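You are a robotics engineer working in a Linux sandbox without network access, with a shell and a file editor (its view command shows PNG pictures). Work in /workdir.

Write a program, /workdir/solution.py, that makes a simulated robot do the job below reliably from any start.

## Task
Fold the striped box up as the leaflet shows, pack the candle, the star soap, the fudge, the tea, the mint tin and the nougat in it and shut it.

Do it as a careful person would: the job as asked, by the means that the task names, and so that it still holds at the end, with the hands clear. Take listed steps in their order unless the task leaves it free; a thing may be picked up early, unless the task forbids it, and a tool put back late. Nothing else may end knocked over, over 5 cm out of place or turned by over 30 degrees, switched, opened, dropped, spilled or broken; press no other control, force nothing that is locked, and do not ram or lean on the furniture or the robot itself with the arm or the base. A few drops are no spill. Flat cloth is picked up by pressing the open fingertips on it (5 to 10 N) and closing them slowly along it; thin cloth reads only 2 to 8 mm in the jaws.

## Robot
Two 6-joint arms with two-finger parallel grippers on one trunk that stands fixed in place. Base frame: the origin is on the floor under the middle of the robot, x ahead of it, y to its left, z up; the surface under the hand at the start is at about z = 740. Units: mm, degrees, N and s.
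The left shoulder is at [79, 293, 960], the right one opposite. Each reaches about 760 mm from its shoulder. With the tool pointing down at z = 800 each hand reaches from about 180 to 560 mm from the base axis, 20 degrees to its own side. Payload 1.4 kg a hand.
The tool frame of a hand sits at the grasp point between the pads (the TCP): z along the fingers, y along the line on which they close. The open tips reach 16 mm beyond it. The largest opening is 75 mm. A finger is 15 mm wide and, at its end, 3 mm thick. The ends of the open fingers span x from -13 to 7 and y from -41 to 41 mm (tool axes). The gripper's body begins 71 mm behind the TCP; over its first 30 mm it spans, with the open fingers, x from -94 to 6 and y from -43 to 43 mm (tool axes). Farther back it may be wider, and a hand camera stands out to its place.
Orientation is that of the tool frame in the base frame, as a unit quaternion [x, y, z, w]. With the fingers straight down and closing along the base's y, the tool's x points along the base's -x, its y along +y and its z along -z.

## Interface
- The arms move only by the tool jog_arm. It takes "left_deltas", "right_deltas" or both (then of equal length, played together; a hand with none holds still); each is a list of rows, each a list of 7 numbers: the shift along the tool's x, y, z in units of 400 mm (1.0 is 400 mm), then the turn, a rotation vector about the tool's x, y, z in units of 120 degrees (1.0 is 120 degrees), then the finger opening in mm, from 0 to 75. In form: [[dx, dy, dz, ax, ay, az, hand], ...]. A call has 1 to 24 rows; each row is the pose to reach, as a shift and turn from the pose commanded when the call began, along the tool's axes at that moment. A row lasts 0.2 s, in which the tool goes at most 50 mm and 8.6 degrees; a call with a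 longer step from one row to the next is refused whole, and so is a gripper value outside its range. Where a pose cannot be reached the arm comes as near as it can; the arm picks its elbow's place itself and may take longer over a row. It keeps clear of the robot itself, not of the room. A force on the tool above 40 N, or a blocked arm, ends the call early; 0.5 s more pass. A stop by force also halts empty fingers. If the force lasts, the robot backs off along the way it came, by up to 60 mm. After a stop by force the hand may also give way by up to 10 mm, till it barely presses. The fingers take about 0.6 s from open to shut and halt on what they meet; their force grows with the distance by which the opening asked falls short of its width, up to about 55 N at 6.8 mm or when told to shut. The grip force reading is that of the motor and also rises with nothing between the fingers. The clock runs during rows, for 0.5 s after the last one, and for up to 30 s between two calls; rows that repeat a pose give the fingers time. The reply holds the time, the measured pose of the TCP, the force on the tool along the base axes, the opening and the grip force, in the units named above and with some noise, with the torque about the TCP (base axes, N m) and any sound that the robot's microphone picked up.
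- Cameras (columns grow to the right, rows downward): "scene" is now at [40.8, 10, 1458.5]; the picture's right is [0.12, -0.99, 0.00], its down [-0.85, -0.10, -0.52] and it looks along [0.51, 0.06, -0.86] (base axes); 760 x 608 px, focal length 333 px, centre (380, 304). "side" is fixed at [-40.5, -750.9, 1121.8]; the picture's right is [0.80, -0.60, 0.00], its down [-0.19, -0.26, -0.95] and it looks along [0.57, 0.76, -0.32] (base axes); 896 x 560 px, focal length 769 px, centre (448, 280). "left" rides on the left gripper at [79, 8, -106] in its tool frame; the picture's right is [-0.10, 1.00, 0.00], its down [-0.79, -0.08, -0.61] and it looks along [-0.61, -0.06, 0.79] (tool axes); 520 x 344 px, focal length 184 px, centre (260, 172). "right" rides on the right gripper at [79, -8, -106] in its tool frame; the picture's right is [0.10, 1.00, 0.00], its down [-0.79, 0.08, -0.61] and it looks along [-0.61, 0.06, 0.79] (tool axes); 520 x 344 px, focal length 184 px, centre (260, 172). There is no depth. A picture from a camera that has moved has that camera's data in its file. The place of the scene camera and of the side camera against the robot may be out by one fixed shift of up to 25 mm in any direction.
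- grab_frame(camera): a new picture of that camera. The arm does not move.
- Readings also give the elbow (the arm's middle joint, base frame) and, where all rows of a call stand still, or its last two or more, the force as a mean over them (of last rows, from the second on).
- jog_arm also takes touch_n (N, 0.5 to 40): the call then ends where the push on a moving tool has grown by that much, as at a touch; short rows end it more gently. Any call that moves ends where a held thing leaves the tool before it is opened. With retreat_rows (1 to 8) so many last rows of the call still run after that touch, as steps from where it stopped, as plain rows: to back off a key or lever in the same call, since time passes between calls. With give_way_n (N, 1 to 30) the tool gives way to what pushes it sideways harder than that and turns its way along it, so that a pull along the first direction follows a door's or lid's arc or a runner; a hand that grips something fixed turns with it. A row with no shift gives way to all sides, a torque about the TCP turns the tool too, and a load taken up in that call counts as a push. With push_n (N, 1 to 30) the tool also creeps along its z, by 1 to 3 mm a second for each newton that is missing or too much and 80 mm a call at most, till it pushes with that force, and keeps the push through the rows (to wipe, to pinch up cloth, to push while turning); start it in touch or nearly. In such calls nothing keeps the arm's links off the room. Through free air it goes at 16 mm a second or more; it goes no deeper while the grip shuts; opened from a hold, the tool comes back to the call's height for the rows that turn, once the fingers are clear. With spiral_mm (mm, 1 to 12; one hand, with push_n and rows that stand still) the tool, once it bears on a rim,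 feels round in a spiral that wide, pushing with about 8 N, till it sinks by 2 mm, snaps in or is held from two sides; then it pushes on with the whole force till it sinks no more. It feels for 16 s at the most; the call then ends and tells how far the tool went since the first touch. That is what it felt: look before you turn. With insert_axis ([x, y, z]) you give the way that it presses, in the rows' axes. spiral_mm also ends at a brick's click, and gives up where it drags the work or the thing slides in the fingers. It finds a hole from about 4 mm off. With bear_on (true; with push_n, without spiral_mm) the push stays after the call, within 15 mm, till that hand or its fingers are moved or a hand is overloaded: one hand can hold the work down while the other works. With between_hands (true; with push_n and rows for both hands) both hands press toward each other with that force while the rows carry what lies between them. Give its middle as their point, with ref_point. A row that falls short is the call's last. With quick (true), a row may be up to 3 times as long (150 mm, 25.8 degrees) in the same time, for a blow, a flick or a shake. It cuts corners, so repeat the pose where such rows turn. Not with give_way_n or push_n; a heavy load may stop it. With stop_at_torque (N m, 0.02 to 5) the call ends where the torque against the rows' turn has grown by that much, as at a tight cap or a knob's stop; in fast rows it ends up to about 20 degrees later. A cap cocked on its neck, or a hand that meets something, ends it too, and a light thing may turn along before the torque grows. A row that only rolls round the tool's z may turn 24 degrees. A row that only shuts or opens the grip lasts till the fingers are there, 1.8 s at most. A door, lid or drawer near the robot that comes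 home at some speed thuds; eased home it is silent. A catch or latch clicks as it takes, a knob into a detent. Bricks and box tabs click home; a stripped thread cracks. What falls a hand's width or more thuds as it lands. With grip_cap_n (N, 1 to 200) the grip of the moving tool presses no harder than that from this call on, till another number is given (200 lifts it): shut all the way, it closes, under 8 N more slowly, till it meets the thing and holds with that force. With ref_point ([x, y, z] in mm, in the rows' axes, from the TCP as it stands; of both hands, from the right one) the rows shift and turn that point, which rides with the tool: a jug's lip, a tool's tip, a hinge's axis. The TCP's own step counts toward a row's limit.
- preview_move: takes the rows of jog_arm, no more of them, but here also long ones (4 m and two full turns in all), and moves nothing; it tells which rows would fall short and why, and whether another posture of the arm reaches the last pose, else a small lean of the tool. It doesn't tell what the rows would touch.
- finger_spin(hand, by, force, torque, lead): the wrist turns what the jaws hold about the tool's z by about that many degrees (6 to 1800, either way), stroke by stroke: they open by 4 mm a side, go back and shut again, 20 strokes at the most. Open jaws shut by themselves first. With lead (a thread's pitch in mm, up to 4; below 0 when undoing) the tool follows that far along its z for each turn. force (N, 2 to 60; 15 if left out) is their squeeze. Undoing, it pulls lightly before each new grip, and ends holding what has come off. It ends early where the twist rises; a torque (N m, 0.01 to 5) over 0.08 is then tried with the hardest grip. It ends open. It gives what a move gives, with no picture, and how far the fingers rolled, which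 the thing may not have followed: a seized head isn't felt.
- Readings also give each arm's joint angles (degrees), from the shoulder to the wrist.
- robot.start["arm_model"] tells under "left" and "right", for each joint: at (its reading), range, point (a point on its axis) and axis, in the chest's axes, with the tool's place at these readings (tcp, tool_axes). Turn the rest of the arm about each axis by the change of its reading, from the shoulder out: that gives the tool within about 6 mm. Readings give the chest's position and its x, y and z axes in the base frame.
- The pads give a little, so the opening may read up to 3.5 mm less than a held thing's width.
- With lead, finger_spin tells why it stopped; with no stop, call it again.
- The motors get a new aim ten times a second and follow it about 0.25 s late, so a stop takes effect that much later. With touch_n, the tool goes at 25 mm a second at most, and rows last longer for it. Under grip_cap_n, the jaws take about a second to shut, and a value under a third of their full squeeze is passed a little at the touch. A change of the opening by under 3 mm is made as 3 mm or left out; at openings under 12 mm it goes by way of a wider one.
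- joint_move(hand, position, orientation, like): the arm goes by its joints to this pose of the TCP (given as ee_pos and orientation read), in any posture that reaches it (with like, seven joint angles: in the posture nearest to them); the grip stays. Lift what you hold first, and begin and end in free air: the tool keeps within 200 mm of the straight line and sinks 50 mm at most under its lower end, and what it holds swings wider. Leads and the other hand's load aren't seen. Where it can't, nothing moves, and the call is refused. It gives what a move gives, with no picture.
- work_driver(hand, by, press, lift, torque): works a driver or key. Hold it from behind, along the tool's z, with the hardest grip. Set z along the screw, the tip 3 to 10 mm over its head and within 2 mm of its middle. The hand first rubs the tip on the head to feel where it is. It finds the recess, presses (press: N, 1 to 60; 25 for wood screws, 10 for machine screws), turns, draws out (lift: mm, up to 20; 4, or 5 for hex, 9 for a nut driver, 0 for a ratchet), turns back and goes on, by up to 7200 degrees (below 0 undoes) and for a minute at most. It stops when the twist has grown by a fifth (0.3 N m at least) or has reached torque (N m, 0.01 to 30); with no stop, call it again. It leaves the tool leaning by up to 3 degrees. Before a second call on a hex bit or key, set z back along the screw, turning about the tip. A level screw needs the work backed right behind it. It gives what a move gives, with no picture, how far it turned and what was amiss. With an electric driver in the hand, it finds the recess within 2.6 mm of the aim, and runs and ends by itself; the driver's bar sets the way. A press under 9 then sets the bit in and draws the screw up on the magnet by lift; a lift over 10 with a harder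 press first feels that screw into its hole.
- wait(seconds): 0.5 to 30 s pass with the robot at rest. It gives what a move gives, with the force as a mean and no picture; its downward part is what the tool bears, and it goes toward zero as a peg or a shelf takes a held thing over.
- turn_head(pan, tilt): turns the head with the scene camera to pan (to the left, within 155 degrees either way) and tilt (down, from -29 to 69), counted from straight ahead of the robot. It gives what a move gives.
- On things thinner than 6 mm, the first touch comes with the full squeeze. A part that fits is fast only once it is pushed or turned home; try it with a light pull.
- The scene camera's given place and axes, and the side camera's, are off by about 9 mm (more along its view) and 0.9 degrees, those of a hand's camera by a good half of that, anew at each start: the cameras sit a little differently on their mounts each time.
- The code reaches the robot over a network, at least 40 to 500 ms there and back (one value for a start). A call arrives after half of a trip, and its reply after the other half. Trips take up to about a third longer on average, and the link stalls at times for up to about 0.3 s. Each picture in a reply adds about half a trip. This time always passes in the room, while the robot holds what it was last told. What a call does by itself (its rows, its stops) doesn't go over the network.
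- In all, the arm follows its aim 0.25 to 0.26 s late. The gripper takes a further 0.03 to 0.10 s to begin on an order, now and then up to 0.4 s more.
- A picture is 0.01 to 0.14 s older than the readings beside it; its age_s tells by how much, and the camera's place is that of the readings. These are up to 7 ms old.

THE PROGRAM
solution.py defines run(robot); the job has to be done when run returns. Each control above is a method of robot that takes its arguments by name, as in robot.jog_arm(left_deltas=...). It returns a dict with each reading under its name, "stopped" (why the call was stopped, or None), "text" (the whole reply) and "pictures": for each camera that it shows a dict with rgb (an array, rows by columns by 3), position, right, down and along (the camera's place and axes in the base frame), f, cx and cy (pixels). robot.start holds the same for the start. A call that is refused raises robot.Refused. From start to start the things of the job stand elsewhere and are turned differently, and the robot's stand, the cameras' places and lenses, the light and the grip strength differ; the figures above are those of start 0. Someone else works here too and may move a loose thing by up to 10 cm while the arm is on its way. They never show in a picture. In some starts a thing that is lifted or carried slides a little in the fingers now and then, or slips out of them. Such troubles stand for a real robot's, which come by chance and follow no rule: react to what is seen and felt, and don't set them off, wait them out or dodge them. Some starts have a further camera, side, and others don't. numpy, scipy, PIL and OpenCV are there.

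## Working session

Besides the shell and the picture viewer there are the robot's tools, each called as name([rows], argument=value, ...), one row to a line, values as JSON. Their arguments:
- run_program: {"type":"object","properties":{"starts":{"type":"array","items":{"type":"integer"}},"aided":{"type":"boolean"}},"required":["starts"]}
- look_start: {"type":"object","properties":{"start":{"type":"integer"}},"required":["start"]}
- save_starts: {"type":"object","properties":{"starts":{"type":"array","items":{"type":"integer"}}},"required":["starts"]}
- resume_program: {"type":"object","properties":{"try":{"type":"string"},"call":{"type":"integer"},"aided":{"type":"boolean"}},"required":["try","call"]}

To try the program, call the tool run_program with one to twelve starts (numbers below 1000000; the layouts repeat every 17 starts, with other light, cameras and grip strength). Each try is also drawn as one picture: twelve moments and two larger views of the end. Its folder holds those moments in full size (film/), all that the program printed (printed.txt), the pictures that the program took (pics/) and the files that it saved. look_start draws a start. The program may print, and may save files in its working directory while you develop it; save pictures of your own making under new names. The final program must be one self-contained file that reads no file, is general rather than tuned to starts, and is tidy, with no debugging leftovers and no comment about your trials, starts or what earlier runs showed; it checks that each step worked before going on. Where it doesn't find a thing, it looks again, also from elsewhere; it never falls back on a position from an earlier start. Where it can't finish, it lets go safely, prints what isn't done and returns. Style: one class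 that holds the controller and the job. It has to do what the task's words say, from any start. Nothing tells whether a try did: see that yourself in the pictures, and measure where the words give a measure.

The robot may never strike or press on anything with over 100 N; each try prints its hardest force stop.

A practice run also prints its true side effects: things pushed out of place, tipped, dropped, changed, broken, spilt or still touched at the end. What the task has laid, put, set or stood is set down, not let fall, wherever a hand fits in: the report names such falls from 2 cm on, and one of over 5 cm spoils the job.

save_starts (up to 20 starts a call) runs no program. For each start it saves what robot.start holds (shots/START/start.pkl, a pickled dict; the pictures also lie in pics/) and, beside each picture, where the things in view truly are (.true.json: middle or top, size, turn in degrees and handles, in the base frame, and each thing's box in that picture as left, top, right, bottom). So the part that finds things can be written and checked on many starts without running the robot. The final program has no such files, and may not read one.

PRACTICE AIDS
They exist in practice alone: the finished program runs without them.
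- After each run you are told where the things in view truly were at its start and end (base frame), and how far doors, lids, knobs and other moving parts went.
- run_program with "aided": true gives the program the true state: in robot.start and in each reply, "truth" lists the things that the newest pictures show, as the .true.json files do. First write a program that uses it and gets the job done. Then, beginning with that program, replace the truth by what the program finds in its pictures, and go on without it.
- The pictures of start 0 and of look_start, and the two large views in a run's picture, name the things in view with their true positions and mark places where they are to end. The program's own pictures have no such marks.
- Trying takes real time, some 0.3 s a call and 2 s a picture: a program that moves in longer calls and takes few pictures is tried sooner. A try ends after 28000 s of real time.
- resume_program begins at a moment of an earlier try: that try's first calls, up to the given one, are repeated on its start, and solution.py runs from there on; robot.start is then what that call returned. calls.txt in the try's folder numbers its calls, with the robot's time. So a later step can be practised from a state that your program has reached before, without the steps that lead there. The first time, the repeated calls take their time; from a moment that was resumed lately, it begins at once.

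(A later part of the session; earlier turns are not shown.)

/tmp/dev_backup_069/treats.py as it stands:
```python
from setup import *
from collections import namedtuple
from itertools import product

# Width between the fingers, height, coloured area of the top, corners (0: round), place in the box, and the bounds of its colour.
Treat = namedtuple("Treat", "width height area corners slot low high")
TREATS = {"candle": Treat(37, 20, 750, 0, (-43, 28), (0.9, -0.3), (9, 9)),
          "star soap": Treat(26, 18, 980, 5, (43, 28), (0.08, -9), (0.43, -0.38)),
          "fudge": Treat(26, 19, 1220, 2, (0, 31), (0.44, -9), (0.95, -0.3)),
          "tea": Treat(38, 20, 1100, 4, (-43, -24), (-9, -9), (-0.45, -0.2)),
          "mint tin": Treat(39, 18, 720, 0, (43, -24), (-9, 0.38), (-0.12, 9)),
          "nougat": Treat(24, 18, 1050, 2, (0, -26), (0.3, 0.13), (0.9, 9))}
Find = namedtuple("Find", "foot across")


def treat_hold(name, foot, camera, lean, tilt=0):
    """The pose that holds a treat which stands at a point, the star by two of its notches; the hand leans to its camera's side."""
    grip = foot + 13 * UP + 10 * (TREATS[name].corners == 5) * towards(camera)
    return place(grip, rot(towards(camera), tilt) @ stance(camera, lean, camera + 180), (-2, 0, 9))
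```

```bash
cd /workdir; cat dev/lid.py dev/pack.py dev/treats.py dev/dev2.py
```

```text
from fold import *
from treats import *


class Lid(Fold):
    def fold_back_ear(self, end):
        name, s = end + " back ear", SIGN[end]
        stops = [[place([-s * u, -73, 22], stance(camera, 35, 90))] for u in (65, 50) for camera in (0, 30, -30)]
        stop, path = self.bring([("left", stops), ("right", self.ear_ways(end, "back", 154), stops[0][0])])
        self.approach("left", pose(-8 * V) @ stop[0], grip=0)
        self.go("left", [pose(-8 * V) @ stop[0], stop[0]], step=20)
        self.twist_panel(name, path, 154)
        self.locate("right", {}, 6)
        self.go("left", pose(-8 * V) @ self.here("left"))
        self.rise("left", 85)

    def hold_front(self):
        """The left hand takes the box by its front wall, unless it has it already."""
        _, v, z = apply(self.here("left"), [0, 0, 16])
        if not (3 < self.state["left_width"] < 9 and abs(v + 67) < 10 and z < 40):
            holds = [[place([u, -67, 24], rot("y", tilt) @ stance(0), (-3.5, 0, 16))] for u, tilt in ((55, 24), (20, 24), (0, 15))]
            hold, = self.bring([("left", holds)])
            self.park("right")
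            self.pinch("left", hold[0], force=28)

    def tow(self, *paths, later=(), tilt=0):
        """With the left hand on the front wall, takes the box to where the right one can go one of the ways, and returns that.

        Later needs are for when the left hand has let go."""
        self.hold_front()
        for _ in range(3):
            hold = self.here("left")
            needs = [("right", paths, hold)] * bool(paths) + list(later)
            if abs(self.box[2, 1] - sin(tilt)) < 0.1 and (found := self.ways_here(needs, FEET)):
                self.move("left", self.goal["left"], force=-UP * 8)
                return found[0]
            stands = self.route(needs, FEET, ("left", [[hold]]), 70, tilt)
            self.park("right")
            self.move("left", stands @ hold, force=[0 * UP] * len(stands), step=14, turn=4, rest=1)
            self.box = stands[-1]
        raise Trouble("the box couldn't be brought to its place")

    def both(self, paths, **options):
        """Moves the hands together along poses, close to one another, in the frame of the box."""
        plans = {h: self.plan(h, [self.box @ T for T in path], step=48, turn=8.4)[0] for h, path in paths.items()}
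        self.play(plans, **options)

    def raise_back_wall(self):
        hold = lambda back, tilt: self.grasp("flap", (-30, 280), -V, U, dict(back=back), tilt)
        backs = np.arange(0, 95, 2)
        path = self.tow(*([tipped(max(40 - back, 0)) @ hold(back, tilt) for back in backs] for tilt in (0, -15, -30)))
        left = [tipped(40 - back) @ self.here("left") for back in backs[:21]]
        self.approach("right", path[0] @ pose([0, 0, -50]), 260, grip=50)
        self.go("left", left[::-2], rest=1)
        flat, self.box = self.box, self.box @ tipped(40)
        self.pinch("right", tipped(-40) @ path[0], 230, opening=50)
        self.box = flat
        self.both(dict(left=left, right=path[:21]))
        self.go("right", path[21:], force=[-4 * self.box[:3, :3] @ T[:3, 2] for T in path[21:]], rest=8)
        self.rep("upright")
        if self.state["right_width"] < 0.4:
            raise Trouble("the lid slipped from the fingers")
        self.go("right", path[-2:19:-1])
        self.angles.update({"back": 33, "lid": 2, "near back ear": 86, "far back ear": 86})
        self.release("right", 0, 40)

    def crease_wing(self, end, most=154):
        name, s = end + " wing", SIGN[end]
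        ways = [[self.grasp(name, (s * 124, 221), -V, -s * U, {name: turn}, -s * tilt) for turn in np.linspace(self.angles[name], most, 22)] for tilt in (25, 15)]
        path = self.tow(*ways, tilt=25)
        self.twist_panel(name, path, most, 0)

    def crease_flap(self, most=136):
        back = self.angles["back"]
        twists = [[self.grasp("flap", (25 + 1.4 * tilt, 282), -V, U, dict(flap=turn, back=np.interp(turn, (0, most), (back, 12))), tilt)
                   for turn in np.linspace(self.angles["flap"], most, 20)] for tilt in (0, -12)]
        path = self.tow(*twists)
        self.twist_panel("flap", path, most, 0)
        self.angles["back"] = 17

    def set_box_down(self):
        """Leaves the box where it can be packed and shut."""
        self.tow(later=self.shut_needs() + [("left", [self.drop_way(name, lean) for lean in (20, 32)]) for name in TREATS])
        self.release("left")
        self.find_box()

    @staticmethod
    def lid_pose(back, lid, along, lean, width):
        """The right hand with its front finger on the outside of the lid, so far along from the hinge."""
        spot = apply(frames(dict(back=back, lid=lid))["lid"], [0, 122.5 + along, -1])
        return place(spot, stance(0, lean, 270), (-3.5, width / 2 + 3, 16))

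    @staticmethod
    def lid_course():
        """Up from under the lid, over, and down till the wings are in and the rear finger stands behind the back wall."""
        stops = [(8, 0, 120, 45, 0), (45, 0, 120, 45, 0), (90, 0, 118, 35, 0), (90, 40, 118, 35, 0), (90, 45, 66, 35, 75), (90, 65, 66, 35, 75)]
        return [stage for a, b in zip(stops, stops[1:]) for stage in np.linspace(a, b, 9)[:-1]] + stops[-1:]

    @staticmethod
    def guide_pose(v, z):
        return place([0, v, z], stance(0, 45, 90), (-3.5, -3, 16))

    def shut_needs(self):
        return [("left", [[self.guide_pose(*spot) for spot in ((-80, 35), (-100, 84), (-52, 80), (-52, 80))]]),
                ("right", [[self.lid_pose(*stage) for stage in self.lid_course()] + [self.lid_pose(90, 90, 70, 14, 75)]])]

    def shut_lid(self):
        """The right hand brings the lid over, the left one keeps the box in place and then steers the flap in."""
        self.find_box()
        self.bring(self.shut_needs())
        stages = self.lid_course()
        path, widths = [self.lid_pose(*stage) for stage in stages], [stage[-1] for stage in stages]
        self.approach("left", self.guide_pose(-80, 35), grip=0)
        self.go("left", [self.guide_pose(-80, 35), self.guide_pose(-70.5, 35)], step=20)
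        self.swing("right", self.box @ pose([0, 45, 40]) @ path[0], grip=0)
        self.go("right", [pose(35 * V) @ path[0], path[0]], step=20, grip_cap_n=200)
        self.go("right", path[1:], grip=widths[1:], step=12, rest=1)
        self.rep("lid over")
        self.angles.update(back=90, lid=65)
        self.go("left", [self.guide_pose(-100, 40), self.guide_pose(-100, 84)], step=20)
        self.snap("left")
        self.go("left", [self.guide_pose(-66, 84), self.guide_pose(-52, 80)], step=6, rest=1)
        self.snap("left")
        self.both(dict(left=[self.guide_pose(*spot) for spot in np.linspace((-52, 80), (-56, 70), 6)],
                       right=[self.lid_pose(*stage) for stage in np.linspace(stages[-1], (90, 77, 68, 25, 75), 6)]))
        self.rep("entered", "left")
        self.go("left", self.guide_pose(-100, 75), step=15)
        self.go("right", [self.lid_pose(*stage) for stage in np.linspace((90, 77, 68, 25, 75), (90, 90, 70, 14, 75), 6)], force=-UP * 6, rest=3)
        self.snap("left")
        self.rep("down")
        self.let_up("right", 110)
        self.angles.update(dict.fromkeys(PANELS, 90))
        self.find_box()
        self.locate("scene", {"lid": 15})
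        self.rep("shut")
        if self.angles["lid"] < 84:
            raise Trouble("the lid isn't shut")
from lid import *
from functools import partial


class Pack(Lid):
    def in_box(self, point):
        return (abs(apply(inv(self.box), point)[:2]) < (88, 68)).all()

    def ground(self, point):
        """The height of what a treat stands on at this place."""
        on_board = cv2.pointPolygonTest(self.board.astype(np.float32), tuple(map(float, point[:2])), False) > 0
        return TABLE + (CARD if self.in_box(point) else BOARD if on_board else 0)

    def spot(self, view, name):
        """Where a picture shows a treat, by the colour and size of its top; or None."""
        treat, C, rgb = TREATS[name], self.camera(view), blur(view["rgb"], 0.7)
        colour, light = np.log(rgb[..., ::2] / rgb[..., 1:2]) - self.tint[view["camera"]][0], rgb.max(2)
        mask = ((colour > treat.low) & (colour < treat.high)).all(2) & (light > 0.2 * self.tint[view["camera"]][1])
        count, labels, stats, _ = cv2.connectedComponentsWithStats(cv2.dilate(mask.astype(np.uint8), disc(1)))
        best = 0.55, None
        for label in np.nonzero(stats[1:, 4] > 50)[0] + 1:
            blob = mask & (labels == label)
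            top = (blob & (light > 0.75 * np.percentile(light[blob], 75))).astype(np.uint8)
            outline = max(cv2.findContours(cv2.morphologyEx(top, cv2.MORPH_CLOSE, disc(2)), cv2.RETR_EXTERNAL, cv2.CHAIN_APPROX_NONE)[0], key=len)[:, 0]
            sight, z = rays(view, C, outline), TABLE + BOARD
            if sight[:, 2].max() > -0.2 or outline.min() < 2 or (outline > 2 * view["centre"] - 2).any():
                continue
            for _ in range(2):
                points = C[:3, 3] + sight * (z + treat.height - C[2, 3]) / sight[:, 2:]
                z = self.ground(points.mean(0))
            hull = cv2.convexHull(points[:, :2].astype(np.float32))
            shape = cv2.moments(hull)
            miss = abs(np.log(shape["m00"] / treat.area + 1e-9))
            middle = np.array([shape["m10"], shape["m01"]]) / max(shape["m00"], 1)
            if miss < best[0] and min(np.linalg.norm(middle - centre) for centre in (self.board.mean(0), self.box[:2, 3])) < 260:
                if treat.corners == 5:
                    across = np.angle((((points[:, :2] - middle) @ (1, 1j)) ** 5).sum(), deg=True) / 5 + 90
                else:
                    _, (a, b), turn = cv2.minAreaRect(hull)
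                    across = turn + 90 * (a > b)
                best = miss, Find(np.r_[middle, z], across)
        return best[1]

    def note_treats(self, camera):
        """Takes a picture, keeps the places of the treats that it shows and returns their names."""
        view = self.look(camera)
        found = {name: find for name in TREATS if (find := self.spot(view, name))}
        self.treats.update(found)
        return found

    def seek(self, name):
        """Looks for a treat from the head, and then with the left hand from above the board and the box."""
        self.park("left")
        if name in self.note_treats("scene"):
            return
        for middle in self.board.mean(0), self.box[:2, 3]:
            outward = heading(middle - self.arm["left"]["base"][:2])
            for turn in 180, 110, 250:
                T = place([*middle, TABLE + 150] - 60 * towards(outward), stance(outward + turn, 20, outward))
                if self.reachable("left", T):
                    self.swing("left", T, grip=75)
                    if name in self.note_treats("left"):
                        return
        raise Trouble(f"the {name} wasn't found")

    @staticmethod
    def drop_way(name, lean, tilt=0):
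        """From above down into a treat's place in the box."""
        T = treat_hold(name, np.r_[TREATS[name].slot, CARD + 0.5], 270, lean, tilt)
        return [pose(UP * 68) @ T, T]

    def treat_ways(self, name):
        """How the left hand takes a treat where it lies, and how it sets it down in the box."""
        foot, across = self.treats[name]
        homeward = heading(self.arm["left"]["base"] - foot)
        headings = across + 90 + np.arange(0, 360, 360 / (TREATS[name].corners or 24))
        for tilt, lean in product((0, 10, -10, 20, -20), (20, 26, 32, 38, 43)):
            put = self.drop_way(name, lean, tilt)
            for camera in sorted(headings, key=lambda camera: abs(wrap(camera - homeward + 25))):
                T = treat_hold(name, foot, camera, lean, tilt)
                take = [pose(UP * 25) @ T @ pose([0, 0, -50]), pose(UP * 25) @ T, T]
                if all(self.reachable("left", P) for P in take + [self.box @ P for P in put]):
                    return take, put
        raise Trouble(f"the {name} is out of reach")

    def fetch(self, name):
        width = TREATS[name].width
        take, put = self.treat_ways(name)
        for _ in range(4):
            self.swing("left", take[0], grip=62)
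            if name not in self.note_treats("left"):
                raise Trouble(f"the {name} isn't where it was")
            take, put = self.treat_ways(name)
            if steps(self.goal["left"], take[0], 15, 20) == 1:
                break
        self.locate("scene", {"back": 6}, 6)
        self.move("left", take, step=15, rest=1)
        self.move("left", take[-1], grip=0, rest=6, grip_cap_n=15)
        self.rep("gripped " + name, "left")
        if abs(self.state["left_width"] - width) > 8:
            raise Trouble(f"the {name} wasn't gripped")
        self.carrying = True
        self.move("left", take[1::-1], step=20)
        self.swing("left", self.box @ put[0])
        self.go("left", put[1], step=12, rest=1)
        self.rep("put", "left")
        self.carrying = False
        self.go("left", put[1], grip=self.state["left_width"] + 8, rest=2, grip_cap_n=200)
        self.go("left", put[0], step=20, rest=1)
        self.note_treats("left")
        self.lies(name)

    def pack(self, name):
        self.seek(name)
        if not self.in_box(self.treats[name].foot):
            self.fetch(name)
        if not self.in_box(self.treats[name].foot):
            raise Trouble(f"the {name} isn't in the box")

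    # The job

    def let_go(self):
        """Frees both hands, whatever they hold or press on."""
        opening, self.carrying = 12 if self.carrying else 55, False
        for h in sorted(HANDS, key=lambda h: -self.tip(h)[2]):
            with suppress(Trouble, self.robot.Refused):
                if h == "left" and self.box is not None and self.box[2, 2] < 0.99:
                    self.move(h, level(self.box) @ self.here(h), force=[0 * UP], turn=4)
            with suppress(Trouble, self.robot.Refused):
                if 0.4 < self.state[h + "_width"] < 45:
                    self.move(h, self.hand(h), force=[0 * UP], grip=self.state[h + "_width"] + opening, rest=4, grip_cap_n=200)
                self.goal[h], self.load[h] = self.hand(h), np.zeros(3)
                if self.tip(h)[2] < TABLE + 200:
                    self.move(h, self.goal[h] @ pose([0, 0, -30]), step=12)
            with suppress(Trouble, self.robot.Refused):
                self.rise(h, 90)
            with suppress(Trouble, self.robot.Refused):
                if self.gap(*map(self.hand, HANDS)) < 40:
                    self.move(h, pose([0, 60 if h == "left" else -60, 20]) @ self.goal[h])
        self.box = self.box if self.box is None else level(self.box)

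    def attempt(self, step, panels=(), tries=4):
        """Does a step; after trouble it lets go, looks at the box and these panels again and does the step anew."""
        for count in range(tries):
            try:
                if count and any(abs(angle) > 10 for angle in self.angles.values()):
                    self.find_box(panels)
                elif count:
                    self.survey()
                return step()
            except (Trouble, self.robot.Refused) as trouble:
                self.say("TROUBLE", trouble, self.ta(), self.tb())
                self.let_go()
                if count == tries - 1:
                    raise

    def agenda(self):
        """What is to be done, in order, with the panels that each step moves."""
        yield "prepare the work", self.prepare_work, ()
        for end in sorted(("near", "far"), key=lambda end: end != self.first_side()):
            yield f"raise the {end} side", partial(self.raise_side, end), [end + " side"]
        yield "set the sides upright", self.set_sides, ["near side", "far side"]
        yield "bend the inner wall", self.bend_inner_wall, ["inner"]
        for end in "near", "far":
            yield f"fold the {end} front ear", partial(self.fold_front_ear, end), [end + " front ear"]
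        yield "raise the front wall", self.raise_front_wall, ["front", "inner"]
        yield "roll and lock the inner wall", self.close_front, ["front", "inner"]
        for end in "far", "near":
            yield f"fold the {end} back ear", partial(self.fold_back_ear, end), [end + " back ear"]
        yield "raise the back wall", self.raise_back_wall, ["back"]
        for end in "near", "far":
            yield f"crease the {end} wing", partial(self.crease_wing, end), ["back", end + " wing"]
        yield "crease the flap", self.crease_flap, ["back", "flap"]
        yield "set the box down", self.set_box_down, ["back"]
        for name in TREATS:
            yield f"pack the {name}", partial(self.pack, name), ()
        yield "shut the lid", self.shut_lid, ["back", "lid"]
from setup import *
from collections import namedtuple

# Width between the fingers, height, coloured area of the top, corners (0: round), place in the box, and the bounds of its colour.
Treat = namedtuple("Treat", "width height area corners slot low high")
TREATS = {"candle": Treat(37, 20, 750, 0, (-43, 28), (0.9, -0.3), (9, 9)),
          "star soap": Treat(26, 18, 980, 5, (43, 28), (0.08, -9), (0.43, -0.38)),
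          "fudge": Treat(26, 19, 1220, 2, (0, 31), (0.44, -9), (0.95, -0.3)),
          "tea": Treat(38, 20, 1100, 4, (-43, -24), (-9, -9), (-0.45, -0.2)),
          "mint tin": Treat(39, 18, 720, 0, (43, -24), (-9, 0.38), (-0.12, 9)),
          "nougat": Treat(24, 18, 1050, 2, (0, -26), (0.3, 0.13), (0.9, 9))}
Find = namedtuple("Find", "foot across")


def treat_hold(name, foot, camera, lean, tilt=0):
    """The pose that holds a treat which stands at a point, the star by two of its notches; the hand leans to its camera's side."""
    grip = foot + 13 * UP + 10 * (TREATS[name].corners == 5) * towards(camera)
    return place(grip, rot(towards(camera), tilt) @ stance(camera, lean, camera + 180), (-2, 0, 9))


import glob,pickle,os,sys,time,traceback
import numpy as np
from sight import *
np.set_printoptions(precision=1,suppress=True,linewidth=220)
TN={'right side':'near side','left side':'far side','right front ear':'near front ear','left front ear':'far front ear','right back ear':'near back ear','left back ear':'far back ear','front wall':'front','wall top':'top','inner wall':'inner','back wall':'back','lid':'lid','lid flap':'flap','right lid wing':'near wing','left lid wing':'far wing'}
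SH=lambda k:''.join(w[0] for w in k.split()) if ' ' in k else k
def dev(Base):
  class Dev(Base):
    def __init__(s,robot,resume=None):
        s.log=[]; s.n=0; s.clicks=0; s.carrying=False; s.treats={}; s.truth={}; s.f=open('log.txt','a'); s.robot=robot; s.state=robot.start
        if resume: s.__dict__.update(pickle.load(open(glob.glob('/workdir/runs/%s/%s.state'%tuple(resume.split(':')))[0],'rb')))
        else: super().__init__(robot)
        s.upd(robot.start)
    def keep(s,name):
        pickle.dump({k:v for k,v in s.__dict__.items() if k not in('robot','log','f','state')},open(f'{name}.state','wb'))
    def say(s,*a): print(f"{s.n} {s.state['t']:.0f}s",*[f'{x:.1f}' if isinstance(x,float) and abs(x)>=1.01 else x for x in a],file=s.f,flush=True)
    def upd(s,r):
        for t in r.get('truth',[]): s.truth[t['name'].replace('striped box ','')]=t
    def call(s,name,**k):
        try: r=super().call(name,**k)
        except s.robot.Refused as e: s.say('REFUSED',name,e); raise
        s.n+=1; s.upd(r)
        extra=[l for l in r['text'].split('\n') if not l.startswith(('left_','right_','chest','head','t:','taken','stops so far')) and 'joints allow' not in l]
        if extra: s.say('   #',str(extra)[:150])
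        s.append(dict(name=name,n=s.n,pic=r.get('pictures'),state={a:b for a,b in s.state.items() if a not in('pictures','truth','text')},ang=s.tang(),box=s.box,angles=dict(s.angles),tb=s.truth.get('striped box')))
        return r
    def append(s,e):
        with open('steps.pkl','ab') as f: pickle.dump(e,f)
    def save(s): pickle.dump((s.log,{k:getattr(s,k,None) for k in ('offset','mount','head','tint','arm','free','clear','board','edge')}),open('log.pkl','wb'))
    def snap(s,cam): s.look(cam)
    def lies(s,name):
        if name in s.truth:
            t=s.truth[name]; B=s.truth['striped box']; s.say("  lies",name, apply(inv(pose(B["centre"], rot("z", B["yaw"]))), t["centre"]), t["tilt"], s.tb())
    def short(s,k): return SH(k)
    def tang(s): return {TN.get(k,k):t['now'] for k,t in s.truth.items() if 'now' in t}
    def ta(s): return ' '.join(f'{SH(k)}={v:.0f}' for k,v in s.tang().items() if abs(v)>1.5)
    def tb(s):
        t=s.truth.get('striped box'); return t and f"[{t['centre'][0]:.0f} {t['centre'][1]:.0f} {t['centre'][2]-741:.0f} y{t['yaw']:.0f} t{t['tilt']}]"
    def rep(s,tag,h='right'):
        tip=apply(inv(s.box),s.tip(h)); G=apply(s.here(h),[0,0,16])
        s.say(tag,'tip',tip,'e',tip-G,'F',(s.box[:3,:3].T@s.force(h)).round(),'w',s.state[h+'_width'],s.state[h+'_grasp_force'],s.ta(),s.tb())
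  return Dev
def runner(Base,job,resume=None):
    def run(robot):
        b=dev(Base)(robot,resume)
        try: job(b)
        except Exception: b.say(' | '.join(l.strip()[-110:] for l in traceback.format_exc().split('\n') if 'File' in l or l[:1].isalpha())[-520:])
        finally: b.save()
    return run

def agenda(lo=0,hi=99):
    def job(b):
        for i,(what,step,panels) in enumerate(b.agenda()):
            if lo<=i<hi:
                b.attempt(step,panels); b.keep(str(i+1)); b.say('DONE',what,b.ta(),b.tb())
    return job

def load(run):
    d=glob.glob(f'/workdir/runs/{run}*')[0]; log,extra=pickle.load(open(d+'/log.pkl','rb'))
    if os.path.exists(d+'/steps.pkl'):
        with open(d+'/steps.pkl','rb') as f:
            while f.peek(1): log.append(pickle.load(f))
    return log,extra
```

```bash
cd /workdir; cat dev/sight.py; cat dev/S; cat dev/dry.py
```

```text
from core import *
from scipy.optimize import least_squares

TABLE = 740.0
CARD = 1.5


def mirrored(points):
    return [(-u, v) for u, v in points[::-1]]


def symmetric(points):
    return points + mirrored(points)


def cut_blank():
    """The panels of the blank as name: (parent, point on the crease, fold axis, outline); v runs from front to lid."""
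    panels = {"base": (None, (0, 0), (1, 0), symmetric([(91, -69.5), (91, 69.5)])),
              "front": ("base", (0, -69.5), (-1, 0), symmetric([(91, -121.5), (91, -69.5)])),
              "top": ("front", (0, -121.5), (-1, 0), symmetric([(88.5, -126.4), (88.5, -121.5)])),
              "inner": ("top", (0, -126.4), (-1, 0), symmetric([(85.3, -176.8), (88.5, -126.4)])),
              "back": ("base", (0, 69.5), (1, 0), symmetric([(91, 69.5), (91, 122.5)])),
              "lid": ("back", (0, 122.5), (1, 0), symmetric([(87.7, 122.5), (87.7, 254)])),
              "flap": ("lid", (0, 254), (1, 0), symmetric([(82, 254), (72, 299.3)]))}
    for s, end, way in ((1, "near", list), (-1, "far", mirrored)):
        side = end + " side"
        panels[side] = ("base", (91 * s, 0), (0, -s), way([(91, -67.2), (143, -67.2), (143, 67.2), (91, 67.2)]))
        panels[end + " front ear"] = (side, (0, -67.2), (-1, 0), way([(92.3, -127.3), (130.5, -127.3), (141.2, -108), (141.2, -67.2), (92.3, -67.2)]))
        panels[end + " back ear"] = (side, (0, 67.2), (1, 0), way([(92.3, 67.2), (141.2, 67.2), (141.2, 103), (130.5, 124), (92.3, 124)]))
        panels[end + " wing"] = ("lid", (87.7 * s, 0), (0, -s), way([(87.7, 124.5), (103.9, 130.5), (118.4, 146), (132.5, 174.5), (132.5, 232.4), (87.7, 250)]))
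    return panels


PANELS = cut_blank()


def frames(angles):
    """Where each panel lies in the frame of the box."""
    found = {"base": pose(UP * CARD / 2)}
    for name, (parent, point, axis, _) in list(PANELS.items())[1:]:
        found[name] = found[parent] @ about([*point, 0], [*axis, 0], angles.get(name, 0))
    return found


def carried(name, by):
    return name is not None and (name == by or carried(PANELS[name][0], by))


def rim(step):
    """Points along all panel edges: panel, place and outward normal, in the flat blank."""
    names, points, normals = [], [], []
    for name, (_, _, _, outline) in PANELS.items():
        for a, b in zip(np.array(outline, float), np.roll(outline, -1, 0)):
            count = int(np.linalg.norm(b - a) / step)
            for i in range(count):
                names.append(name)
                points.append([*(a + (b - a) * (i + 0.5) / count), 0])
                normals.append(unit([b[1] - a[1], a[0] - b[0], 0]))
    return np.array(names), np.array(points), np.array(normals)


RIM = rim(5)


def covered(eye, points, placed):
    """Which lines of sight, from the eye through the points, meet a panel."""
    met = np.zeros(len(points), bool)
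    for name, T in placed.items():
        start, way = apply(inv(T), eye), (points - eye) @ T[:3, :3]
        far = -start[2] / np.where(abs(way[:, 2]) < 1e-9, 1e-9, way[:, 2])
        spot = start[:2] + far[:, None] * way[:, :2]
        outline = np.array(PANELS[name][3], float)
        edge, reach = np.roll(outline, -1, 0) - outline, spot[:, None] - outline
        met |= (far > 0) & (edge[:, 0] * reach[..., 1] - edge[:, 1] * reach[..., 0] > -0.5 * np.linalg.norm(edge, axis=1)).all(1)
    return met


def project(view, C, points):
    local = (np.asarray(points, float) - C[:3, 3]) @ C[:3, :3]
    return local[..., :2] / np.maximum(local[..., 2:], 1) * view["f"] + view["centre"]


def rays(view, C, pixels):
    flat = (np.asarray(pixels, float) - view["centre"]) / view["f"]
    return np.concatenate([flat, np.ones_like(flat[..., :1])], -1) @ C[:3, :3].T


def sample(image, pixels):
    return cv2.remap(image, np.clip(pixels, -9, 9999).astype(np.float32), None, cv2.INTER_LINEAR)


def blur(image, sigma):
    return cv2.GaussianBlur(image, (0, 0), sigma)


def level(T):
    return pose([*T[:2, 3], TABLE], rot("z", heading(T[:3, 0])))


def heading(v):
    return atan(v[1], v[0])


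def nudge(x, pivot):
    return pose(pivot) @ twist(x) @ pose(-np.asarray(pivot, float))


def nominal_mount(h):
    s = 1 if h == "left" else -1
    u, _, v = np.linalg.svd([[-0.097 * s, -0.787, -0.609], [0.995, -0.077 * s, -0.06 * s], [0, -0.612, 0.791]])
    return pose([79.5, 7.77 * s, -106.3], u @ v)


class Sight(Core):
    def __init__(self, robot, model=None):
        super().__init__(robot, model)
        self.mount = {h: nominal_mount(h) for h in HANDS}
        self.head = np.eye(4)
        self.tint = {}
        self.box = None
        self.angles = dict.fromkeys(list(PANELS)[1:], 0.0)
        self.sightings, self.tips, self.stands = [], [], []
        self.errors = np.zeros(30)

    # Pictures

    def look(self, camera):
        return self.prepare(camera, self.call("grab_frame", camera=camera)["pictures"][camera])

    def prepare(self, camera, picture):
        """Adds to a picture its colours relative to the table's, which the camera's cast doesn't change."""
        rgb = np.asarray(picture["rgb"], np.float32) + 1
        chroma = lambda image: np.log(image[..., ::2] / image[..., 1:2])
        soft, fine = chroma(blur(rgb, 2.0)), chroma(blur(rgb, 0.8))
        light = blur(rgb.mean(2), 1.5)
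        if camera not in self.tint:
            green = -soft.sum(2)
            pale = (light > 80) & (soft[..., 0] < -0.02) & (soft[..., 1] < -0.01) & (green < 0.4)
            top = pale & (green > np.percentile(green[pale], 50))
            self.tint[camera] = np.median(soft[top], 0), np.median(light[top])
        tint, bright = self.tint[camera]
        soft, fine = soft - tint, fine - tint
        lit = cv2.erode((light > 0.35 * bright).astype(np.float32), np.ones((3, 3)))
        card = np.clip((soft[..., 1] - 0.45 * abs(soft[..., 0] - 0.02) - 0.035) / 0.02, -1, 1) * lit
        given = pose(picture["position"], np.c_[picture["right"], picture["down"], picture["along"]])
        return dict(camera=camera, given=given, f=picture["f"], centre=np.array([picture["cx"], picture["cy"]]) - 0.5,
                    joints={h: self.solve(h, self.reading(h)) for h in HANDS},
                    rgb=rgb, chroma=soft, lit=lit, card=card, paler=np.clip(fine[..., 1] + 0.5 * fine[..., 0], -0.05, 0.18))

    def camera(self, view):
        h = view["camera"]
        if h not in HANDS:
            return view["given"] @ self.head
        return self.true_pose(h, view["given"] @ inv(nominal_mount(h))) @ self.mount[h]

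    def silhouette(self, view, C, angles):
        """The rim points that a camera sees against the background, with their pixels and outward directions.

        Walls that a hand's camera sees at a glance are left out: they take on the table's colour."""
        placed = frames(angles)
        names, flat, normals = RIM
        T = np.array([placed[name] for name in names])
        points = np.einsum("nij,nj->ni", T[:, :3, :3], flat) + T[:, :3, 3]
        out, face = np.einsum("nij,nj->ni", T[:, :3, :3], normals), T[:, :3, 2]
        pixels = project(view, C, points)
        along = project(view, C, points + np.cross(face, out)) - pixels
        across = unit(np.c_[along[:, 1], -along[:, 0]] + 1e-9)
        across *= np.sign(((project(view, C, points + out) - pixels) * across).sum(1))[:, None]
        points = points + face * CARD / 2 * np.sign(((project(view, C, points + face) - pixels) * across).sum(1))[:, None]
        keep = ((points - C[:3, 3]) @ C[:3, 2] > 30) & (abs(pixels - view["centre"]) < view["centre"] + 40).all(1)
        for gap in (2, 6):
            keep &= ~covered(C[:3, 3], C[:3, 3] + rays(view, C, pixels + gap * across), placed)
        inside = C[:3, 3] + rays(view, C, pixels - 2 * across)
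        facing = lambda name, T: T[:3, 2] @ unit(C[:3, 3] - apply(T, [*np.mean(PANELS[name][3], 0), 0]))
        dim = {name: T for name, T in placed.items() if view["camera"] in HANDS and abs(T[2, 2]) < 0.5 and -0.35 < facing(name, T) < 0.15}
        keep &= covered(C[:3, 3], inside, placed) & ~covered(C[:3, 3], inside, dim) & ~np.isin(names, list(dim))
        return names[keep], points[keep], project(view, C, points[keep]), across[keep], placed

    @staticmethod
    def edges(view, pixels, across, reach):
        """How far from each pixel, along its direction, the card ends; and where that could be seen at all."""
        spots = pixels[:, None] + across[:, None] * np.arange(-reach - 3, reach + 4)[:, None]
        step = cv2.filter2D(sample(view["paler"], spots), -1, np.array([[1, 1, 1, 0, -1, -1, -1]]) / 3)[:, 3:-3]
        clear = cv2.erode(sample(view["lit"], spots), np.ones((1, 7)))[:, 3:-3] > 0.99
        step = step * clear
        rows, best = np.arange(len(step)), np.clip((step * np.hanning(6 * reach + 1)[2 * reach:4 * reach + 1]).argmax(1), 1, 2 * reach - 1)
        before, peak, after = step[rows, best - 1], step[rows, best], step[rows, best + 1]
        shift = best - reach + np.clip(0.5 * (before - after) / np.minimum(before - 2 * peak + after, -1e-6), -1, 1)
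        green = np.linalg.norm(sample(view["chroma"], spots[:, -2:-1])[:, 0], axis=1) < 0.07
        on_card = sample(view["card"], spots[:, -2:-1])[:, 0] > 0.5
        return shift, peak > 0.045, clear[:, reach] & (green | on_card)

    def fit(self, view, C, angles, spread, free=None, pivot=(0, 0, 0), reaches=(14, 9, 6, 4, 3, 3)):
        """Fits the camera's pose in the box's frame, and the free angles, to the outline of the card."""
        free = free or {}
        x, weight = np.zeros(6 + len(free)), np.diag(1 / np.square([*spread, *free.values()]))
        result = dict(C=C, angles=angles, share=0, count=0, sigma=dict(free), information=np.zeros((6, 6)))
        for reach in reaches:
            seen, now = nudge(x, pivot) @ C, {**angles, **{name: angles[name] + x[6 + i] for i, name in enumerate(free)}}
            names, points, pixels, across, placed = self.silhouette(view, seen, now)
            if len(points) < 10:
                return result
            shift, found, open_to_view = self.edges(view, pixels, across, reach)
            local = (points - seen[:3, 3]) @ seen[:3, :3]
            slope = np.c_[across, -(across * local[:, :2]).sum(1) / local[:, 2]] * view["f"] / local[:, 2:] @ seen[:3, :3].T
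            J = [-slope, -np.radians(np.cross(points - pivot - x[:3], slope))]
            for name in free:
                _, point, axis, _ = PANELS[name]
                sweep = np.cross(placed[name][:3, :3] @ [*axis, 0], points - apply(placed[name], [*point, 0]))
                J.append((np.radians((sweep * slope).sum(1)) * [carried(other, name) for other in names])[:, None])
            J, scale, change = np.hstack(J), max(reach / 4, 0.7), np.zeros_like(x)
            for _ in range(6):
                miss = shift - J @ change
                trust = found / (scale ** 2 + miss ** 2) / 4
                information = J.T @ (J * trust[:, None])
                change = np.linalg.solve(information + weight, J.T @ (trust * shift) - weight @ x)
            x = x + change
        good = found & (abs(miss) < 1.5)
        sigma = np.sqrt(np.diag(np.linalg.inv(information + weight)))
        return dict(C=nudge(x, pivot) @ C, angles={**angles, **{name: angles[name] + x[6 + i] for i, name in enumerate(free)}},
                    share=(good & open_to_view).sum() / max(open_to_view.sum(), 1), count=good.sum(),
                    sigma=dict(zip(free, sigma[6:])), information=information[:6, :6], doubt=sigma[:6])

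    def search(self, view, C, angles, radius, turn, step=8):
        """Slides and turns the box over the table to where the picture shows card inside its outline and none outside."""
        _, points, pixels, across, _ = self.silhouette(view, C, angles)
        if len(points) < 10:
            return C
        depth = ((points - C[:3, 3]) @ C[:3, 2])[:, None]
        pick = slice(None, None, len(points) // 120 + 1)
        inside, outside = ((C[:3, 3] + rays(view, C, pixels + gap * across * view["f"] / depth) * depth)[pick] for gap in (-step, step))
        line = np.arange(-(radius // step), radius // step + 1) * step
        shifts = np.stack([*np.meshgrid(line, line), np.zeros((len(line),) * 2)], -1).reshape(-1, 1, 3)
        best = -np.inf, C
        for angle in np.arange(-(turn // 3), turn // 3 + 1) * 3:
            R = rot("z", angle)
            score = sum(sign * sample(view["card"], project(view, C, ring @ R.T + shifts)).sum(1) for sign, ring in ((1, inside), (-1, outside)))
            score = score - 0.02 * (np.linalg.norm(shifts[:, 0], axis=1) + abs(angle))
            if score.max() > best[0]:
                best = score.max(), inv(pose(shifts[score.argmax(), 0], R)) @ C
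        return best[1]

    def from_above(self, view, image, corner, size, z=TABLE, scale=2):
        """A map of a level plane: rows along x and columns along y from the corner, so many mm a cell."""
        x, y = np.meshgrid(*(c + scale * np.arange(s // scale) for c, s in zip(corner, size)), indexing="ij")
        return sample(image, project(view, self.camera(view), np.dstack([x, y, np.full(x.shape, z)])))

    def find_blank(self, view):
        """The flat blank anywhere on the table, or None."""
        corner = np.array([80, -700])
        card = cv2.morphologyEx((self.from_above(view, view["card"], corner, (800, 1100)) > 0).astype(np.uint8), cv2.MORPH_OPEN, np.ones((7, 7)))
        count, _, stats, middles = cv2.connectedComponentsWithStats(card)
        if count < 2:
            return None
        middle, fits = corner + 2 * middles[1 + stats[1:, 4].argmax()][::-1], []
        for yaw in range(0, 360, 45):
            guess = pose([*middle, TABLE], rot("z", yaw)) @ pose([0, -60, 0])
            C = self.search(view, inv(guess) @ self.camera(view), {}, 64, 24)
            fits.append(self.fit(view, C, {}, (15, 15, 8, 1, 1, 4), reaches=(8, 5, 3, 3)))
        best = max(fits, key=lambda fit: fit["count"])
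        return best if best["share"] > 0.7 and best["count"] > 90 else None

    # Calibration

    def note_fingertips(self, view):
        h = view["camera"]
        for side in (-1, 1):
            tip = np.array([5.8, side * (self.state[h + "_width"] / 2 + 1.4), 16])
            left, top = (project(view, self.mount[h], tip) - 16).astype(int)
            patch = cv2.resize(view["rgb"][top:top + 46, left:left + 32].mean(2), None, fx=4, fy=4, interpolation=cv2.INTER_CUBIC)
            dark, bright = np.percentile(patch[-24:], 5), np.median(patch[:40])
            labels = cv2.connectedComponents((patch < (dark + bright) / 2).astype(np.uint8))[1]
            if bright - dark > 50 and labels[-1].any():
                rows, columns = np.nonzero(labels == np.bincount(labels[-1])[1:].argmax() + 1)
                if rows.min() > 0:
                    apex = np.array([left, top]) + np.array([columns[rows < rows.min() + 4].mean() + 0.5, rows.min()]) / 4 - 0.5
                    self.tips.append((h, tip, (apex - view["centre"]) / view["f"]))

    def note_sighting(self, view, fit):
        loose = np.diag(np.square([0.7, 0.7, 0.5, 0.12, 0.12, 0.15]))
        root = np.linalg.cholesky(np.linalg.inv(np.linalg.inv(fit["information"] + 1e-4 * np.eye(6)) + loose)).T
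        self.sightings.append((dict(camera=view["camera"], given=view["given"]), len(self.stands) - 1, fit["C"], root))

    def adopt(self, errors):
        self.errors = errors
        for h, part in zip(HANDS, errors[:24].reshape(2, 12)):
            self.offset[h], self.mount[h] = part[:6], nominal_mount(h) @ twist(part[6:])
        self.head = twist(errors[24:])

    def adjust(self):
        """Finds the joint offsets, the cameras' seats and the blank's stands that agree best with all sightings."""
        usual = np.array([3, 3, 3, 3, 3, 3, 5, 5, 5, 0.6, 0.6, 0.6] * 2 + [12, 12, 12, 0.9, 0.9, 0.9])
        stand = lambda x, i: self.stands[i] @ twist([*x[30 + 3 * i:32 + 3 * i], 0, 0, 0, x[32 + 3 * i]])

        def misses(x):
            self.adopt(x[:30])
            rows = [x[:30] / usual, x[30:] / 200]
            for view, i, C, root in self.sightings:
                D = inv(stand(x, i)) @ self.camera(view) @ inv(C)
                rows.append(root @ np.r_[D[:3, 3], np.degrees(cv2.Rodrigues(D[:3, :3])[0].ravel())])
            for h, tip, seen in self.tips:
                local = apply(inv(self.mount[h]), tip)
                rows.append((local[:2] / local[2] - seen) * 250)
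            return np.concatenate(rows)

        before = {h: self.command(h, self.goal[h])[0] for h in HANDS}
        x = least_squares(misses, np.r_[self.errors, np.zeros(3 * len(self.stands))], loss="soft_l1", f_scale=2, max_nfev=12).x
        self.adopt(x[:30])
        self.stands = [stand(x, i) for i in range(len(self.stands))]
        self.box = self.stands[-1]
        self.goal = {h: self.true_pose(h, before[h]) for h in HANDS}
#!/bin/bash
# summary of runs: troubles, stops and the last line
for d in /workdir/runs/$1*; do echo "== $(basename $d) strokes $(grep -c ' stroke ' $d/log.txt) brings $(grep -c ' bring ' $d/log.txt)"
 (grep -E "TROUBLE|REFUSED|Trouble|Error|  # " $d/log.txt | grep -v -E "held thing left|heard: click" | head -${2:-6}; grep DONE $d/log.txt | tail -1) | sort -n -s -k1,1 | sed -E 's/ +/ /g; s/\[ /[/g; s/File "[^"]*\/([a-z0-9]+).py", line/\1/g; s/Traceback .most recent call last.: //' | cut -c1-${3:-190}; done
# dry run of the planning on the layouts: python dev/dry.py N [N..]  (N or RUN:state)
import sys,pickle,json,glob,time,traceback; sys.path.insert(0,'/workdir/dev')
from pack import *
np.set_printoptions(precision=0,suppress=True,linewidth=200)
class R:
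    class Refused(Exception): pass
class Dry(Pack):
    def say(s,*a):
        if a[0] in('route','tight swing'): s.out.append((s.what,)+a)
    def rep(s,*a): pass
    snap=lies=rep
    def sync(s,h): pass
    def calibrate(s,p): pass
    def survey(s):
        for h in HANDS: s.park(h)
    def play(s,rows,grips=None,**o):
        for h,r in rows.items():
            if not r: continue
            s.sent[h]=r[-1]; s.grip[h]=((grips or {}).get(h) or [s.grip[h]])[-1]
        s.clicks+=2*(o.get('grip_cap_n')==40)
        for h in HANDS:
            s.state[h+'_width']=s.grip[h] or (6 if h=='left' else 1.4); s.state[h+'_wrist_force']=-s.load[h]
            if h=='left' and s.what.startswith('pack') and not s.grip[h]: s.state['left_width']=TREATS[s.what[9:]].width
    def hand(s,h): return s.goal[h] if hasattr(s,'goal') else super().hand(h)
    def press(s,h,T,f): s.move(h,T); return T
    def locate(s,h,free=None,loose=0): return dict(sigma=dict.fromkeys(PANELS,1))
    def slide(s,holds,stands,most):
        T,stands=s.longest_hold(holds,stands); s.box=stands[-1]
    def note_treats(s,cam):
        if s.what.startswith('pack') and s.grip['left'] not in (62,75) and cam=='left':
            n=s.what[9:]; s.treats[n]=Find(apply(s.box,[*TREATS[n].slot,1.5]),0)
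        return s.treats
def make(n):
    st=pickle.load(open(f'/workdir/shots/{n}/start.pkl','rb')); r=R(); r.start=st; b=Dry(r); b.out=[]; b.what=''
    view=b.prepare('scene',st['pictures']['scene']); T={t['name']:t for t in json.load(open(glob.glob(f'/workdir/shots/{n}/pics/*scene*.true.json')[0]))['things']}
    fit=b.find_blank(view); B=T.get('striped box')
    b.box=level(b.camera(view)@inv(fit['C'])) if fit else pose([*B['centre'][:2],TABLE],rot('z',B['yaw']))
    b.chart(view)
    for k in TREATS:
        f=b.spot(view,k)
        b.treats[k]=f or Find(np.r_[b.board.mean(0),TABLE+9],0)
    b.state=dict(st); return b
if __name__=='__main__':
  for n in sys.argv[1:]:
    t=time.time(); b=make(n.split(':')[0]); res='ok'
    if ':' in n:
        S=pickle.load(open(glob.glob(f'/workdir/runs/{n.split(":")[1]}_start{n.split(":")[0]}/1.state')[0],'rb'))
        b.__dict__.update({k:S[k] for k in ('offset','edge','board','box')})
        for k in 'free','clear': m=S[k]<=0; setattr(b,k,3*np.float32(distance_transform_edt(~m)-distance_transform_edt(m)))
    for what,step,_ in b.agenda():
        b.what=what
        try: step()
        except Trouble as e: res=f'FAIL {what}: {e}'; break
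    print('==',n,f'edge {b.edge:.0f}',res,f'{time.time()-t:.0f}s')
    print('   '+' | '.join(f"{''.join(w[0] for w in o[0].split() if w!='the')} "+(f"{o[4][0]:.0f},{o[4][1]:.0f},{o[5]%360:.0f} s{o[9]:.0f} t{o[11]:.0f}" if o[1]=='route' else f"TIGHT {o[2][0]} {o[3]:.0f}") for o in b.out if o[1]=='route' or o[3]<-3),flush=True)
```

```bash
cd /workdir; sed -i 's/self.pinch("right", tipped(-40) @ path\[0\], 230, opening=50)/self.pinch("right", tipped(-40) @ path[0], 0, opening=50)/' dev/lid.py; python dev/lint.py | grep -v top; export OMP_NUM_THREADS=1; (python dev/dry.py 0:070 & python dev/dry.py 13:070; wait); cat solution.py
```

```text
pack unused attempt
pack unused agenda
== 13:070 edge 183 ok 60s
   pw 311,-233,169 s28 t1 | rns 361,-203,179 s20 t1 | ssu 361,-243,179 s10 t1 | raliw 381,-243,179 s15 t1 | cnw 346,-171,159 s15 t1 | cfw 324,-132,139 s25 t1 | cf 374,-162,169 s18 t1
== 0:070 edge 252 ok 67s
   pw 371,-307,156 s28 t1 | ssu 391,-317,186 s30 t1 | rfw 351,-257,166 s21 t1 | fnbe 371,-257,186 s25 t1 | rbw 371,-227,176 s25 t1 | cnw 348,-197,146 s21 t1 | cfw 326,-168,136 s25 t1 | cf 376,-198,156 s18 t1 | sbd 346,-188,176 s15 t1
import sys; sys.path.insert(0,'/workdir/dev')
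from dev2 import *
from pack import *
run=runner(Pack,agenda(0))
```

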